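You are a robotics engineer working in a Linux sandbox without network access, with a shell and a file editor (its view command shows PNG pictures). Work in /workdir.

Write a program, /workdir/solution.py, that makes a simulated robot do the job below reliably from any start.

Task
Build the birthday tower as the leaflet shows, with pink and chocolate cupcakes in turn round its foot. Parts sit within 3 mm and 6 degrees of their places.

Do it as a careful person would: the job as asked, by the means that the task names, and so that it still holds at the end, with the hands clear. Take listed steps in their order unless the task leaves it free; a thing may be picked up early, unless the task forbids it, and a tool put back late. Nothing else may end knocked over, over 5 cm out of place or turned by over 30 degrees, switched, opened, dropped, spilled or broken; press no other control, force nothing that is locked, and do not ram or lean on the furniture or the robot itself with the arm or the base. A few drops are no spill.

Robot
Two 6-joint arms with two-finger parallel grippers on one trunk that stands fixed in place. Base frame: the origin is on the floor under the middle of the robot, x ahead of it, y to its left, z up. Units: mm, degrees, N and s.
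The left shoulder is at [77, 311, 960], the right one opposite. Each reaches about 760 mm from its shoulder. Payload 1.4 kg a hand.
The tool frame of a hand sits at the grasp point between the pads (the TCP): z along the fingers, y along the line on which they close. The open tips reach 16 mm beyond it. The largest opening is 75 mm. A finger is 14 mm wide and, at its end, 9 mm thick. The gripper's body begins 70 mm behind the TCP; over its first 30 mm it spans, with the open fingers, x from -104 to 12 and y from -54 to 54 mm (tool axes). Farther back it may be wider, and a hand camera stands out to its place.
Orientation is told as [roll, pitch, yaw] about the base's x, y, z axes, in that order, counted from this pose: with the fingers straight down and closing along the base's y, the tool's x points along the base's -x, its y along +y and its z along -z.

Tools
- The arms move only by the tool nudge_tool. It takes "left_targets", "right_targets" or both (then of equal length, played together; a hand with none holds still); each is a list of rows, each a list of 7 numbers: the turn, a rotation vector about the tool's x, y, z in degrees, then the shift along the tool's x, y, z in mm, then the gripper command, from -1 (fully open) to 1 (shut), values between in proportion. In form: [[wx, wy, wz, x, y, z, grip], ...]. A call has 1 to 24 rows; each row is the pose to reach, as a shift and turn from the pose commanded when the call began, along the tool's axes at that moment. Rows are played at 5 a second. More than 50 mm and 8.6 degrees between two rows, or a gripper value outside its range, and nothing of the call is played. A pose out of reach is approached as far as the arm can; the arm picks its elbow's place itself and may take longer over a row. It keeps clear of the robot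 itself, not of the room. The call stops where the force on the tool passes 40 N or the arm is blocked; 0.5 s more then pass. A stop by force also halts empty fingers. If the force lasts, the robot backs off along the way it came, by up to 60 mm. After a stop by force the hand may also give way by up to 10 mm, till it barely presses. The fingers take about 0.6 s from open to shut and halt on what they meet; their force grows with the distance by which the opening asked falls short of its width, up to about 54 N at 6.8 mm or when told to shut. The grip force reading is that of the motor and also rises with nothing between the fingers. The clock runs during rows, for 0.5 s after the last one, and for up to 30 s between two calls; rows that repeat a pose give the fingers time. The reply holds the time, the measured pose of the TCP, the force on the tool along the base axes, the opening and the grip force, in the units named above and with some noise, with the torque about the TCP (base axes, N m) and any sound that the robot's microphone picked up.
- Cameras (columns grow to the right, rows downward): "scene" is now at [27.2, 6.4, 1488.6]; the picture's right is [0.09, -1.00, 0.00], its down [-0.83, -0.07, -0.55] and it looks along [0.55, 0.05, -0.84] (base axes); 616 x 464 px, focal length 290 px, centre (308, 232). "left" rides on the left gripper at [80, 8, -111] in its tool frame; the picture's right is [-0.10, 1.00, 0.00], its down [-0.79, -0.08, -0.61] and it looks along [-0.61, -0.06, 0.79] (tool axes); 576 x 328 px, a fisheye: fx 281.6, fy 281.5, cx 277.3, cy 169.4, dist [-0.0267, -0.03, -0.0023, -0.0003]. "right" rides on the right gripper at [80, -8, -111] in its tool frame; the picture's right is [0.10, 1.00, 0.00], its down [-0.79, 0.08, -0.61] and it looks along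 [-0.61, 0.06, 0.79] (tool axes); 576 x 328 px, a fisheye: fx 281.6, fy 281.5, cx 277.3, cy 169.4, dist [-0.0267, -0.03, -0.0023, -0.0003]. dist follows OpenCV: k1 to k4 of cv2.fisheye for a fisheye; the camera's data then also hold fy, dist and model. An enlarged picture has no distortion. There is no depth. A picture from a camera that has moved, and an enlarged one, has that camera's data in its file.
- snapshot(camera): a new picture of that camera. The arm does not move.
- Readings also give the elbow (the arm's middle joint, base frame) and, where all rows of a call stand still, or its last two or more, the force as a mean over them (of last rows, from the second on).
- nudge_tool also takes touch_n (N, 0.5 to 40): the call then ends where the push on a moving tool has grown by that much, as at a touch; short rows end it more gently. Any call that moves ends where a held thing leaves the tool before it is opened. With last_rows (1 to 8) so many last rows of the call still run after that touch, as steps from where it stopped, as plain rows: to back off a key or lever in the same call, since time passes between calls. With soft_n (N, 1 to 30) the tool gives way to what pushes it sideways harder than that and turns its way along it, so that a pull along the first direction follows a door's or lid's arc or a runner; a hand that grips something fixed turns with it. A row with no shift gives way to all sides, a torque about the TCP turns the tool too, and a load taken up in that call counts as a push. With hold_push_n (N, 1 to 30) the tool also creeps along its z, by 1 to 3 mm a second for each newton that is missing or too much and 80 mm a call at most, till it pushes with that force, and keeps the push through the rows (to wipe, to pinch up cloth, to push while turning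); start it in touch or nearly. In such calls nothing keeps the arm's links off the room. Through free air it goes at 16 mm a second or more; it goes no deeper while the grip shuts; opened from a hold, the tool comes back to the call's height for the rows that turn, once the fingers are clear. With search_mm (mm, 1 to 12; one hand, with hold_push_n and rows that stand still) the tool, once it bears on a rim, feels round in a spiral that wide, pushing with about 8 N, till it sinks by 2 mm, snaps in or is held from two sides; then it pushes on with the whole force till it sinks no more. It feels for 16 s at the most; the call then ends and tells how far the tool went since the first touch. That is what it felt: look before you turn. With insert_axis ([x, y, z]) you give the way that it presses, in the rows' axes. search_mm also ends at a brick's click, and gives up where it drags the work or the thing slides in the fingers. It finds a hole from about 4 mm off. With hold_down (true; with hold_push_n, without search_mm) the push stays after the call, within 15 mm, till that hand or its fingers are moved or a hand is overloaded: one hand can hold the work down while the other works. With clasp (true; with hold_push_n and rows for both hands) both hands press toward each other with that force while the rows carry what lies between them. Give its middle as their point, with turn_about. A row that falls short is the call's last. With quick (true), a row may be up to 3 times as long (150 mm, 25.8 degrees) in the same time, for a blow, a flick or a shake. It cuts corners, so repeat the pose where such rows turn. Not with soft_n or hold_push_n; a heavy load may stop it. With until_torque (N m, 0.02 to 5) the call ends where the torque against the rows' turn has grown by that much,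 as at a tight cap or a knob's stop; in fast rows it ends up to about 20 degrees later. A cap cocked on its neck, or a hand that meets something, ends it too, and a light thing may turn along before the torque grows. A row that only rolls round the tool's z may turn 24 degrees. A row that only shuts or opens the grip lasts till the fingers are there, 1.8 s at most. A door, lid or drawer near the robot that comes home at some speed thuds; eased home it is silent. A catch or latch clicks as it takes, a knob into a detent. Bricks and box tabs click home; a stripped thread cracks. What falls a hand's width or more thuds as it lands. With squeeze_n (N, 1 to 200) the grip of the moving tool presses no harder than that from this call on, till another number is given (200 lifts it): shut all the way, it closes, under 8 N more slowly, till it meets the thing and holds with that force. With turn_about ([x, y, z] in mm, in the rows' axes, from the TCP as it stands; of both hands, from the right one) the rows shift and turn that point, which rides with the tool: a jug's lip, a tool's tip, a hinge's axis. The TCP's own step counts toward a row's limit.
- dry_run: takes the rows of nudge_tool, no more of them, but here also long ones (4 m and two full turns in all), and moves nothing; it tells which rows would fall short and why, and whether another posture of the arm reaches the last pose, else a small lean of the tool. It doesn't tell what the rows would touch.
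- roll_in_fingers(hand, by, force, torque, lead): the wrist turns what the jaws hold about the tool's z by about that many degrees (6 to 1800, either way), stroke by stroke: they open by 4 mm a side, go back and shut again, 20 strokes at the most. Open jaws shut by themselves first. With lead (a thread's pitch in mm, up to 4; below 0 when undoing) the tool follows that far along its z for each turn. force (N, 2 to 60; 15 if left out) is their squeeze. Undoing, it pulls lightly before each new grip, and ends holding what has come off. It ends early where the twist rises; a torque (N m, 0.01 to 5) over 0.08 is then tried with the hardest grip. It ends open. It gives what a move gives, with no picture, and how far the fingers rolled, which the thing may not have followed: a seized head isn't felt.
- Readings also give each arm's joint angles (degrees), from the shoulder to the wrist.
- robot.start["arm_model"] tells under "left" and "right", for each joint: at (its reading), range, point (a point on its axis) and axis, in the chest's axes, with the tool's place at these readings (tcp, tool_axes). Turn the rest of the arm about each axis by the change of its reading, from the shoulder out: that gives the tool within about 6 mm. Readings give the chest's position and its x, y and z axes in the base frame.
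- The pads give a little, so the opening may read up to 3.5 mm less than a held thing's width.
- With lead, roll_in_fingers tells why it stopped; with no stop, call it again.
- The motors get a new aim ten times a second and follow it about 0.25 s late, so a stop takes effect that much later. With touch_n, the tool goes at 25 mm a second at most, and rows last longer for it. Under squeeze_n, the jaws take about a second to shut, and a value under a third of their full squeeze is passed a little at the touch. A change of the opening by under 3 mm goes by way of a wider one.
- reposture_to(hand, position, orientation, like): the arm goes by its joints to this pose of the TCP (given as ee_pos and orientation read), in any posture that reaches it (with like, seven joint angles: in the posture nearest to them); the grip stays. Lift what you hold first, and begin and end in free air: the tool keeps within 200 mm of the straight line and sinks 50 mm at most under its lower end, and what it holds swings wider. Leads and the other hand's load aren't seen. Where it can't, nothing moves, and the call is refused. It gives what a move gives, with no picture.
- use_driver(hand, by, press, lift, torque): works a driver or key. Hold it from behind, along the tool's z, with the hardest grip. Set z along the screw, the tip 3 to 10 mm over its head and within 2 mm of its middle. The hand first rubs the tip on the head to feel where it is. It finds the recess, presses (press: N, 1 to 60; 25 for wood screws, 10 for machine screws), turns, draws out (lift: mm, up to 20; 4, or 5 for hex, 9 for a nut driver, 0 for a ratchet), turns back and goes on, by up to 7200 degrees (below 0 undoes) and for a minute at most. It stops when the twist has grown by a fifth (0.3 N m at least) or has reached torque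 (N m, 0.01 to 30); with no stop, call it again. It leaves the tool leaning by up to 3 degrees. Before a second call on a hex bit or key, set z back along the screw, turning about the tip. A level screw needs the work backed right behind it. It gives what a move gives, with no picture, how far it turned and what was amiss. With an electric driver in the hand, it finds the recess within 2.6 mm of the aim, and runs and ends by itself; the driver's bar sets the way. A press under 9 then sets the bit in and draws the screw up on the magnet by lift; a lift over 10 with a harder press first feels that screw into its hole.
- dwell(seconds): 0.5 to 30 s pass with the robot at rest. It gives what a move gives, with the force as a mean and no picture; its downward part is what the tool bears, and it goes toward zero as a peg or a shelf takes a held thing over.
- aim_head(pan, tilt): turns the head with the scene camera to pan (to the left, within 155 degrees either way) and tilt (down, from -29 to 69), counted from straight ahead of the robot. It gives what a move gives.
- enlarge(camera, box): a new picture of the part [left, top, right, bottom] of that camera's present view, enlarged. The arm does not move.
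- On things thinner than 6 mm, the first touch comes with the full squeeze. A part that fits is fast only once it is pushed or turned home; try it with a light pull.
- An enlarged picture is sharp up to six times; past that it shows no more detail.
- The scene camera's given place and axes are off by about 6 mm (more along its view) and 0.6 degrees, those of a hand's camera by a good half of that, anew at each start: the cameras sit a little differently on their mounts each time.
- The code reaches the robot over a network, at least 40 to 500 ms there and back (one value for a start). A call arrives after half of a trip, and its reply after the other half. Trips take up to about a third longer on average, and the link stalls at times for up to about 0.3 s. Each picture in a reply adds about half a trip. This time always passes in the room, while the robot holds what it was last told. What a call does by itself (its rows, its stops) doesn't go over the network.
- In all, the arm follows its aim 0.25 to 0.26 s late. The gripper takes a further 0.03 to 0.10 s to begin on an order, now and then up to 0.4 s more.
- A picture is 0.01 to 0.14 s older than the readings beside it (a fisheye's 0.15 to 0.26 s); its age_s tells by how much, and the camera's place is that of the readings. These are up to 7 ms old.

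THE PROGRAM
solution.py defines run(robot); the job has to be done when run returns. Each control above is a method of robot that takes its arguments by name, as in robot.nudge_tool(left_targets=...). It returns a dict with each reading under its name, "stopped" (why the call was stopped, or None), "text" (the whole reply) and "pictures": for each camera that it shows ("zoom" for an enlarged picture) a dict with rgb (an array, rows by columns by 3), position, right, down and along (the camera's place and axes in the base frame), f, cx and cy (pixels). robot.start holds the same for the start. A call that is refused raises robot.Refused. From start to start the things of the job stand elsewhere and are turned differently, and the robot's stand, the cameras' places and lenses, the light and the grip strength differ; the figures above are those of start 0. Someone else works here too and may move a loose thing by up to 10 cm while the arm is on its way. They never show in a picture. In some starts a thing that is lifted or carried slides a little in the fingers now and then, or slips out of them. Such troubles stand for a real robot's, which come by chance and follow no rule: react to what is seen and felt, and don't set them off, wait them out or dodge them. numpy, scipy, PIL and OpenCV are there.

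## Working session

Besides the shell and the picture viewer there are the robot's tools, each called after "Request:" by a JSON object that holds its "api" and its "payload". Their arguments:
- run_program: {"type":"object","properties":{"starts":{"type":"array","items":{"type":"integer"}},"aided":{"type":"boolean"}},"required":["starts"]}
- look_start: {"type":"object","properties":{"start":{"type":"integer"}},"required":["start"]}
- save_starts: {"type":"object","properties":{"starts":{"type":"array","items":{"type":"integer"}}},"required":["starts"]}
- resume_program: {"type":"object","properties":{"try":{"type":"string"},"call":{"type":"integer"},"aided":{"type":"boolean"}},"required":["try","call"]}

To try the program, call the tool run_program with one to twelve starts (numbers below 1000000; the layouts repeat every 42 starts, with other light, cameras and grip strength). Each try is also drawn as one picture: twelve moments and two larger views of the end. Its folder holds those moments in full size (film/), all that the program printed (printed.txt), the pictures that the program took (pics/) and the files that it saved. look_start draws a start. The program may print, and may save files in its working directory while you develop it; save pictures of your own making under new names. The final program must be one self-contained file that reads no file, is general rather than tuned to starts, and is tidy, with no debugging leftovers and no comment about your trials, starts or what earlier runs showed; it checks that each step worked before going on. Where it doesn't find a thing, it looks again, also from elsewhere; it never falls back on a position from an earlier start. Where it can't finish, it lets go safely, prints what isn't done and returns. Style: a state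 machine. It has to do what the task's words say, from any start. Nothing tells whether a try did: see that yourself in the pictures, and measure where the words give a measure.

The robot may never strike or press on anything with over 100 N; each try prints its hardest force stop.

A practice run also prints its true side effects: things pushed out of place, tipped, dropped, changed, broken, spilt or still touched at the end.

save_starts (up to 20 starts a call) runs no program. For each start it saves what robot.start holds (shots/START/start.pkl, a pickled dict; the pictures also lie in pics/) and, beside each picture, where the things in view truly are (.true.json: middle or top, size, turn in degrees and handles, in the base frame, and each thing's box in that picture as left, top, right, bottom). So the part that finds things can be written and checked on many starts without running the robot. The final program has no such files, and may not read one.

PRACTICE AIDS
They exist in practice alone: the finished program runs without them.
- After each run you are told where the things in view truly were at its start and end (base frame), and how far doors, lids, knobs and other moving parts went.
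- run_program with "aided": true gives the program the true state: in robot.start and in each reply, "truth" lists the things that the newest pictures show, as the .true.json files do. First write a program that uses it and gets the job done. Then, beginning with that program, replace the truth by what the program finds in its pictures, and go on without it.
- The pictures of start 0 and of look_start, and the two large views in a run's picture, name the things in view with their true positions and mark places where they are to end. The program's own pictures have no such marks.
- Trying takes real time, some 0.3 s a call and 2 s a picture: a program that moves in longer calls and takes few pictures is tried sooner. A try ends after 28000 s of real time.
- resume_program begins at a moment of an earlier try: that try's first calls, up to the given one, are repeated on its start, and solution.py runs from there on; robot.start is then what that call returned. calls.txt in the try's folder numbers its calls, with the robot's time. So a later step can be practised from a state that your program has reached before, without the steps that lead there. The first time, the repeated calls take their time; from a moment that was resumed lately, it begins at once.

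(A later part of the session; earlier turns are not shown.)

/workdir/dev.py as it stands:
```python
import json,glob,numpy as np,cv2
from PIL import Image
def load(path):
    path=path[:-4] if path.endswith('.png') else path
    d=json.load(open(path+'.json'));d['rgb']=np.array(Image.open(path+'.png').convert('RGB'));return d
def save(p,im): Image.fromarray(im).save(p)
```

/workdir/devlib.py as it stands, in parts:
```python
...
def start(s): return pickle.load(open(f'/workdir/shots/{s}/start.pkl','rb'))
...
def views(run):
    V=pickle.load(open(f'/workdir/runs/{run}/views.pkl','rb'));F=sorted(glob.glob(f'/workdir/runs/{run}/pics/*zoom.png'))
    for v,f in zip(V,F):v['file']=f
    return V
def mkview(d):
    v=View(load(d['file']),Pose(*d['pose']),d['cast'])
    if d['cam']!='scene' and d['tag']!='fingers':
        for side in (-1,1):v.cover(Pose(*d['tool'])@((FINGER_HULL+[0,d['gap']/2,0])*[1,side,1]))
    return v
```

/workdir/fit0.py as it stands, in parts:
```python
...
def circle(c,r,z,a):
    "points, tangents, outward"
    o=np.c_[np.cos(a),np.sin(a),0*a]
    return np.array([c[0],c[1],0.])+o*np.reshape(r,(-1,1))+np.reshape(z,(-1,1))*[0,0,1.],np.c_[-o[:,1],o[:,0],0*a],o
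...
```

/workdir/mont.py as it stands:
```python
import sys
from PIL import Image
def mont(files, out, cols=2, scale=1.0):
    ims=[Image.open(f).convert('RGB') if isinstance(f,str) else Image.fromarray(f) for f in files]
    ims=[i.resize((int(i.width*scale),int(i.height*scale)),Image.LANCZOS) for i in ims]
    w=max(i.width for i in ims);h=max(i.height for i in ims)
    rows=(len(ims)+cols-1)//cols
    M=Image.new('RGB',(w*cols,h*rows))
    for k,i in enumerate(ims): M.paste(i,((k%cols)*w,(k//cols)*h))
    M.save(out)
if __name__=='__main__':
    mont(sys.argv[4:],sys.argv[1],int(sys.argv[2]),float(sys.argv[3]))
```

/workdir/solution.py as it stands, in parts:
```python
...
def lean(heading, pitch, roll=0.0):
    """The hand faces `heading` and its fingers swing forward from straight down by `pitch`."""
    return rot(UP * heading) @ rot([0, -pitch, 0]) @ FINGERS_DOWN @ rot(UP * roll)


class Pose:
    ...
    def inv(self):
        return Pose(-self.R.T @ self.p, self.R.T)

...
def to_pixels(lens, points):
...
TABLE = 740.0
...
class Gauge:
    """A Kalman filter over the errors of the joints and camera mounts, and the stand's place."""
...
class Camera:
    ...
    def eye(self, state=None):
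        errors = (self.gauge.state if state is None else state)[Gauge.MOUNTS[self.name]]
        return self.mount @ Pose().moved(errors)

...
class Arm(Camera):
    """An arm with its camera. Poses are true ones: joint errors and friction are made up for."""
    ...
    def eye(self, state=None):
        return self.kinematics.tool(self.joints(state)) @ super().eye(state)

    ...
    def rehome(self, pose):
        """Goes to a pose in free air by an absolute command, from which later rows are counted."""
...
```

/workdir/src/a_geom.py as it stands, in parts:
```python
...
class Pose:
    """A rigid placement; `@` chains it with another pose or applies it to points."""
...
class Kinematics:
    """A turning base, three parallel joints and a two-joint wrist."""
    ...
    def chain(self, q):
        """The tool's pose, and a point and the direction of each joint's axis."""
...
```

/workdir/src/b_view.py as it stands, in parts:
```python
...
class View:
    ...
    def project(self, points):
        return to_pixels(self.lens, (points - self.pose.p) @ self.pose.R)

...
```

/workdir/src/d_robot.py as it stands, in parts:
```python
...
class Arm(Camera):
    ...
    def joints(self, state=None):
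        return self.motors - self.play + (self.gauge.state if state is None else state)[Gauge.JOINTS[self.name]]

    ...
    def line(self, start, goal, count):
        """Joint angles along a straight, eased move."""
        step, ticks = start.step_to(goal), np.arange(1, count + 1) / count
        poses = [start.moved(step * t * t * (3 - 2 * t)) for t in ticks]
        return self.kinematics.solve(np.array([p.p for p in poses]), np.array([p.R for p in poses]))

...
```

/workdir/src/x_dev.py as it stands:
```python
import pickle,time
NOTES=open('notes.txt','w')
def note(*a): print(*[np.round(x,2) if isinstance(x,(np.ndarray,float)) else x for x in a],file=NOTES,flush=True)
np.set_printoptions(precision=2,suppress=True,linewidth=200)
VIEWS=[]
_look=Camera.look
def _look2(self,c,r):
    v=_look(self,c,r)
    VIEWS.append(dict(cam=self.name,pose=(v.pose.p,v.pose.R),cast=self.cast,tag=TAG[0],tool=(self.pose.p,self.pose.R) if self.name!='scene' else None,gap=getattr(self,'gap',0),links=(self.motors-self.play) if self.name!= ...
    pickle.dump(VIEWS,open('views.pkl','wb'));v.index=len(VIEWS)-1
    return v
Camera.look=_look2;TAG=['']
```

View /workdir/tmp/c.png

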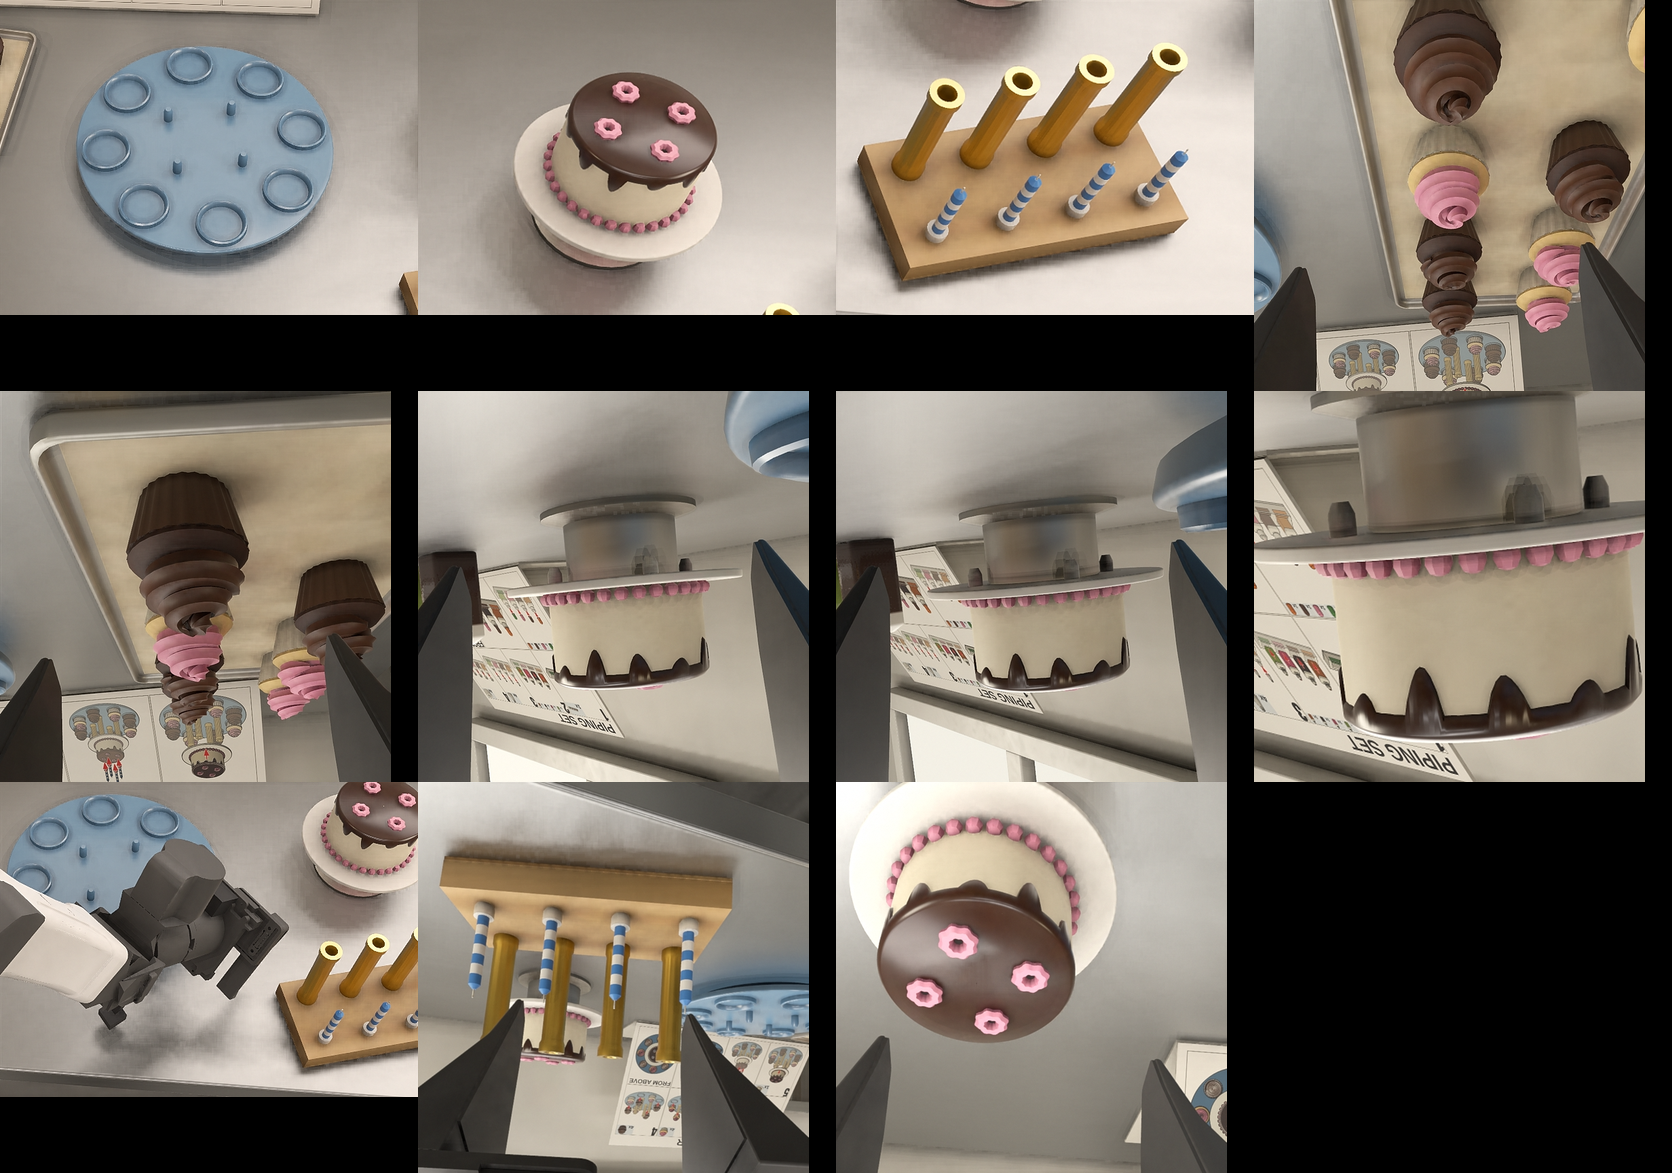

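```bash
cd /workdir && export OMP_NUM_THREADS=1 && cat > t1.py <<'E'
from devlib import *
V=pickle.load(open('tmp/V10.pkl','rb'))
st=start(2);K=Kinematics(st['arm_model']['right'],np.array(st['chest position']))
print(K.points,K.axes,K.limits,K.tip.p,K.wrist,sep='\n')
V0=views('010_start2')
ims=[]
for i in (17,18,19,20):
    v=mkview(V[i]);T=Pose(*V0[i]['tool']);q=K.joints(T);print(q);_,P,A=K.chain(q)
    im=cv2.resize(v.lens['rgb'],None,fx=1.25,fy=1.25)
    im=(255*(im/255.)**0.6).astype('u1')
    def pt(p):return tuple((v.project(p)*1.25).astype(int))
    for p,a in list(zip(P,A))[2:]:
        cv2.line(im,pt(p-a*50),pt(p+a*50),(255,0,0),1)
        for k in range(-5,6):cv2.circle(im,pt(p+a*10*k),2 if k else 4,(255,255,0) if k>0 else (0,255,0),-1)
    cv2.line(im,pt(P[2]),pt(P[3]),(0,0,255),1);cv2.line(im,pt(P[4]),pt(P[3]),(0,0,255),1);cv2.circle(im,pt(T.p),3,(255,0,255),-1)
    ims.append(im)
mont(ims,'tmp/a.png',2,1)
E
python t1.py
```

```text
[[  60.2  -300.    919.  ]
 [  80.25 -300.    959.9 ]
 [  80.2  -300.   1223.83]
 [ 325.2  -300.   1283.87]
 [ 325.23 -300.   1209.84]
 [ 325.23 -300.   1209.84]]
[[ 0.  0.  1.]
 [-0.  1.  0.]
 [-0.  1. -0.]
 [-0.  1. -0.]
 [-1. -0.  0.]
 [-0.  0. -1.]]
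[[-148.  173.]
 [ -88.  118.]
 [   2.  175.]
 [ -88.   88.]
 [   2.  178.]
 [-118.  118.]]
[ 281.25 -300.02 1043.56]
[ -43.98    0.02 -166.29]
[ 32.06  21.86  94.61 -26.55  31.98  45.2 ]
[ 37.08  10.99 108.66 -29.34  37.23 -45.18]
[ 37.11  10.91 108.53 -29.41  37.22 -45.18]
[ 32.3   21.8   93.98 -25.41  32.13  44.81]
```

View /workdir/tmp/a.png

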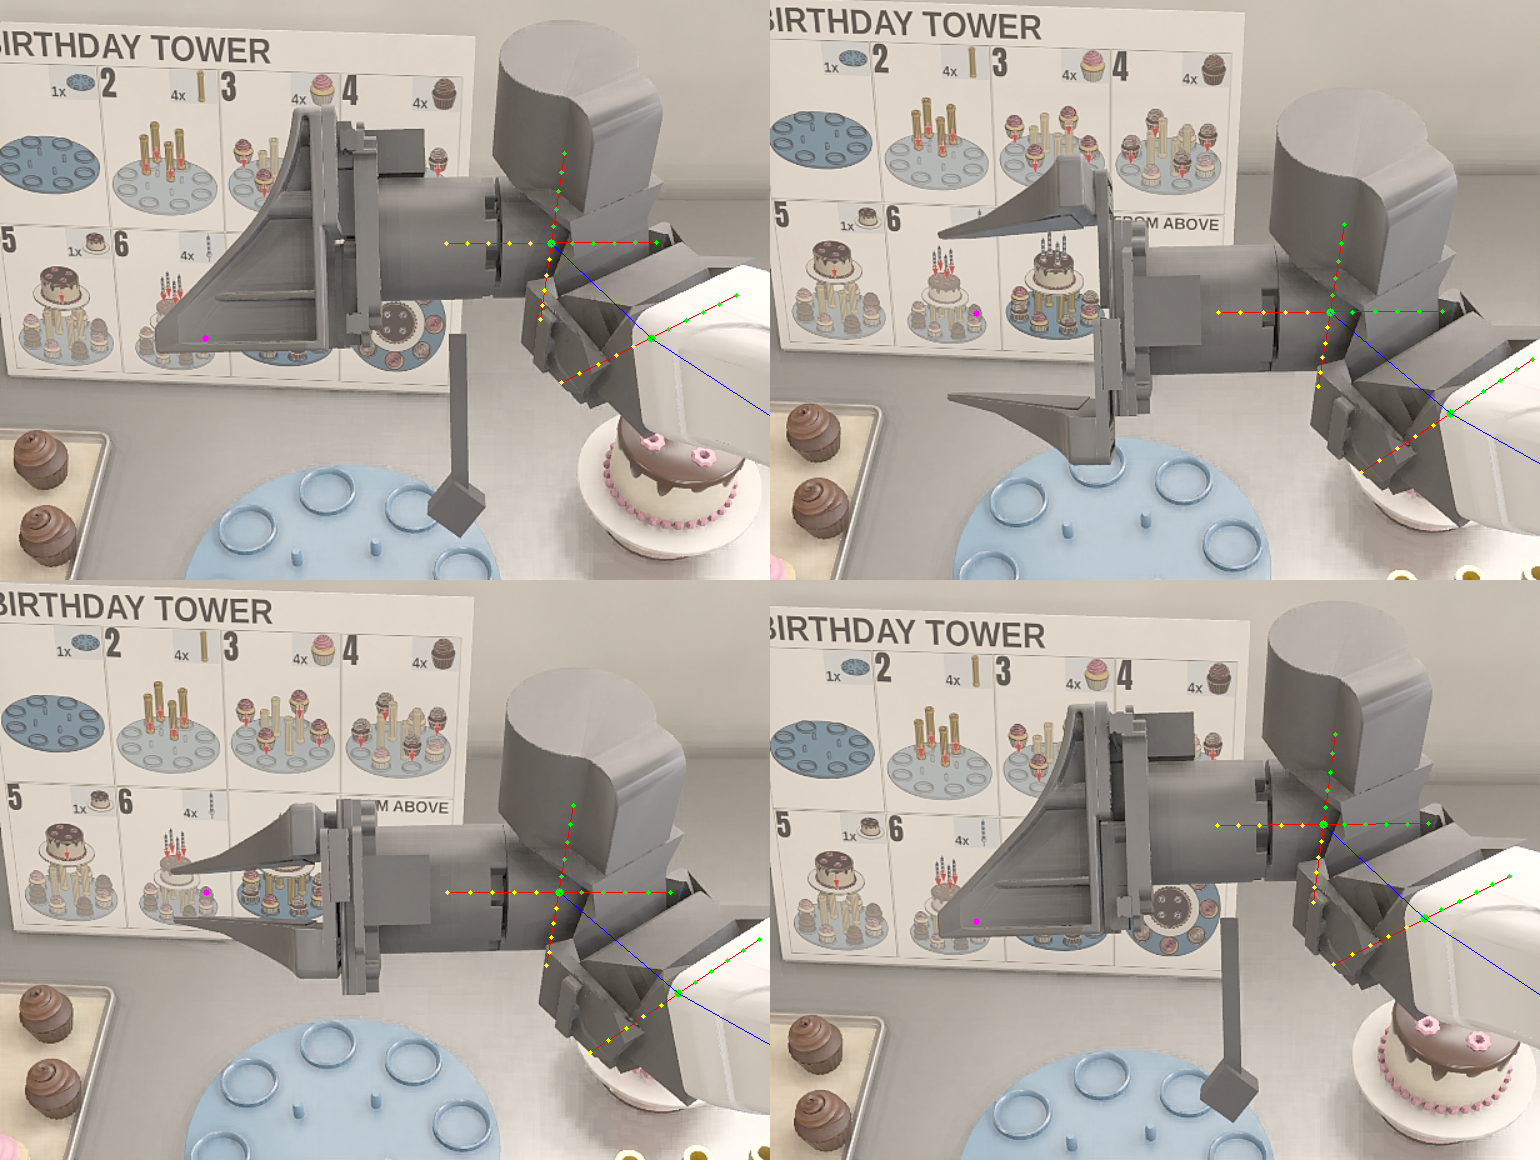

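```bash
cd /workdir && export OMP_NUM_THREADS=1 && for f in runs/005_start1/pics/005_scene.json runs/005_start1/pics/00[678]_zoom.json; do cat $f; echo; done; cat runs/005_start1/calls.txt | cut -c1-200; python mont.py tmp/a.png 3 0.8 runs/005_start1/pics/005_scene.png runs/005_start1/pics/00[678]_zoom.png $(ls runs/005_start5/pics/*_scene.png | tail -1) $(ls runs/005_start8/pics/*_scene.png | tail -1)
```

```text
{"position": [29.5, 0.1, 1490.8], "right": [0.0002, -1.0, 0.0], "down": [-0.8192, -0.0001, -0.5735], "along": [0.5735, 0.0001, -0.8192], "f": 276.0, "cx": 308.0, "cy": 232.0, "age_s": 0.048}
{"position": [29.5, 0.1, 1490.8], "right": [0.0002, -1.0, 0.0], "down": [-0.8192, -0.0002, -0.5735], "along": [0.5735, 0.0001, -0.8192], "f": 871.3, "cx": 631.5, "cy": 290.4, "age_s": 0.024}
{"position": [29.5, 0.1, 1490.8], "right": [0.0002, -1.0, 0.0], "down": [-0.8192, -0.0002, -0.5735], "along": [0.5735, 0.0001, -0.8192], "f": 871.3, "cx": 309.6, "cy": 290.4, "age_s": 0.034}
{"position": [29.5, 0.1, 1490.8], "right": [0.0002, -1.0, 0.0], "down": [-0.8192, -0.0002, -0.5735], "along": [0.5735, 0.0001, -0.8192], "f": 871.3, "cx": -12.4, "cy": 290.4, "age_s": 0.044}
1 2.4 s nudge_tool
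2 5.3 s nudge_tool
3 6.5 s aim_head
4 6.6 s snapshot
5 6.7 s enlarge
6 6.8 s enlarge
7 6.9 s enlarge
```

View /workdir/tmp/a.png

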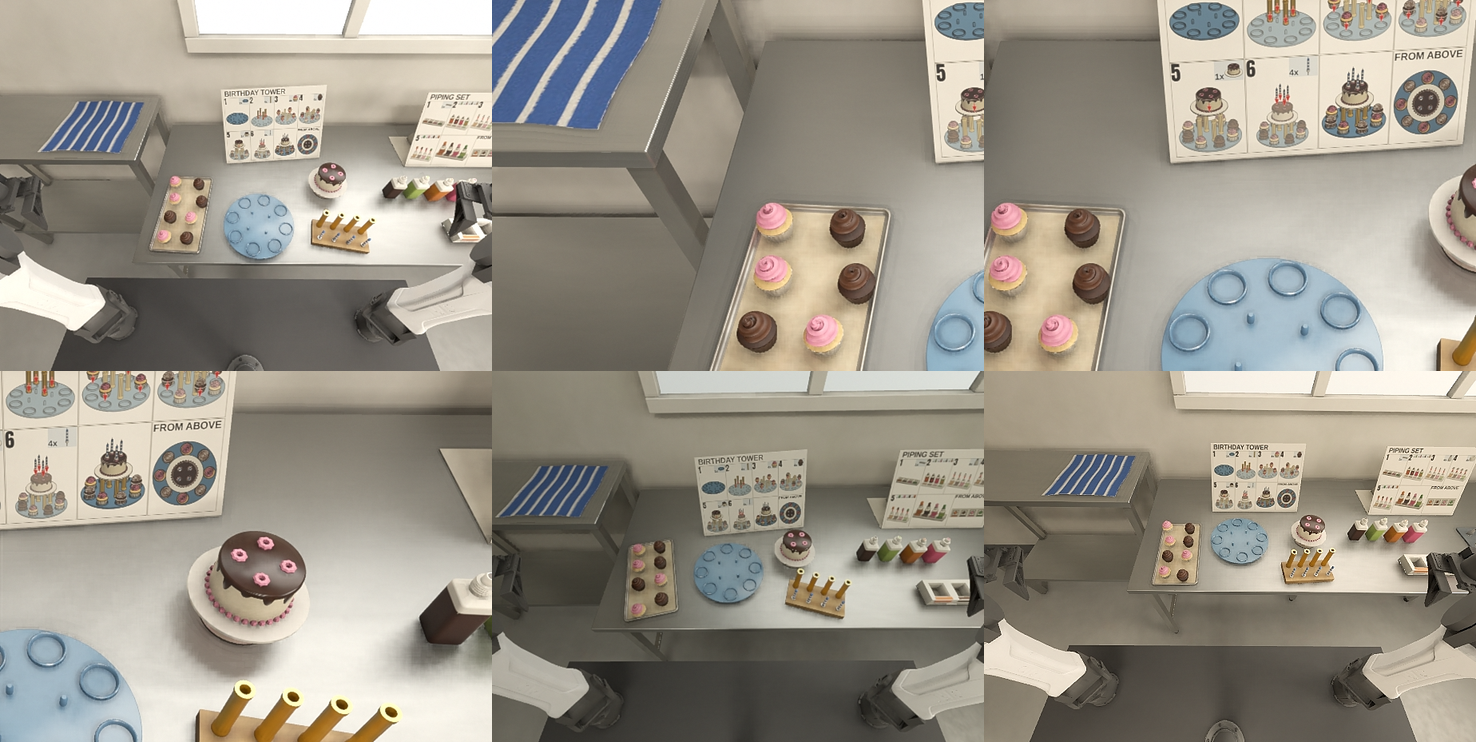

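```bash
cd /workdir && export OMP_NUM_THREADS=1 && cat > src/x_exp2.py <<'E'
def panorama(self):
    """The table in one sharp view, stitched from enlargements."""
    zoom, frame = 4, np.array(self.lens['rgb'].shape[1::-1])
    tile = frame // zoom
    corner = (to_pixels(self.lens, self.eye().inv() @ [440, -30, TABLE + 30]) - tile * [1.5, 1]).astype(int)
    tiles = [[self.robot.enlarge(camera='scene', box=np.r_[corner + tile * [i, j], corner + tile * [i + 1, j + 1]].tolist())
              ['pictures']['zoom'] for i in range(3)] for j in range(2)]
    rgb = np.vstack([np.hstack([picture['rgb'] for picture in row]) for row in tiles])
    return {**tiles[0][0], 'rgb': rgb}
def run(robot):
    G=Gauge();L=Arm(robot,G,'left');R=Arm(robot,G,'right');T=robot.start['truth']
    L.rehome(Pose([150,-0+560,1020],lean(45,0)));R.rehome(Pose([150,-560,1020],lean(-45,0)))
    robot.aim_head(pan=0,tilt=55);r=robot.snapshot(camera='scene');S=Camera(robot,G,'scene',r['pictures']['scene'])
    p=panorama(S);pickle.dump(dict(pic=p,cast=S.cast,truth=r.get('truth'),t0=T),open('pano.pkl','wb'))
E
cat src/[a-k]_*.py src/x_dev.py src/x_exp2.py > solution.py
```

```text
(no output)
```

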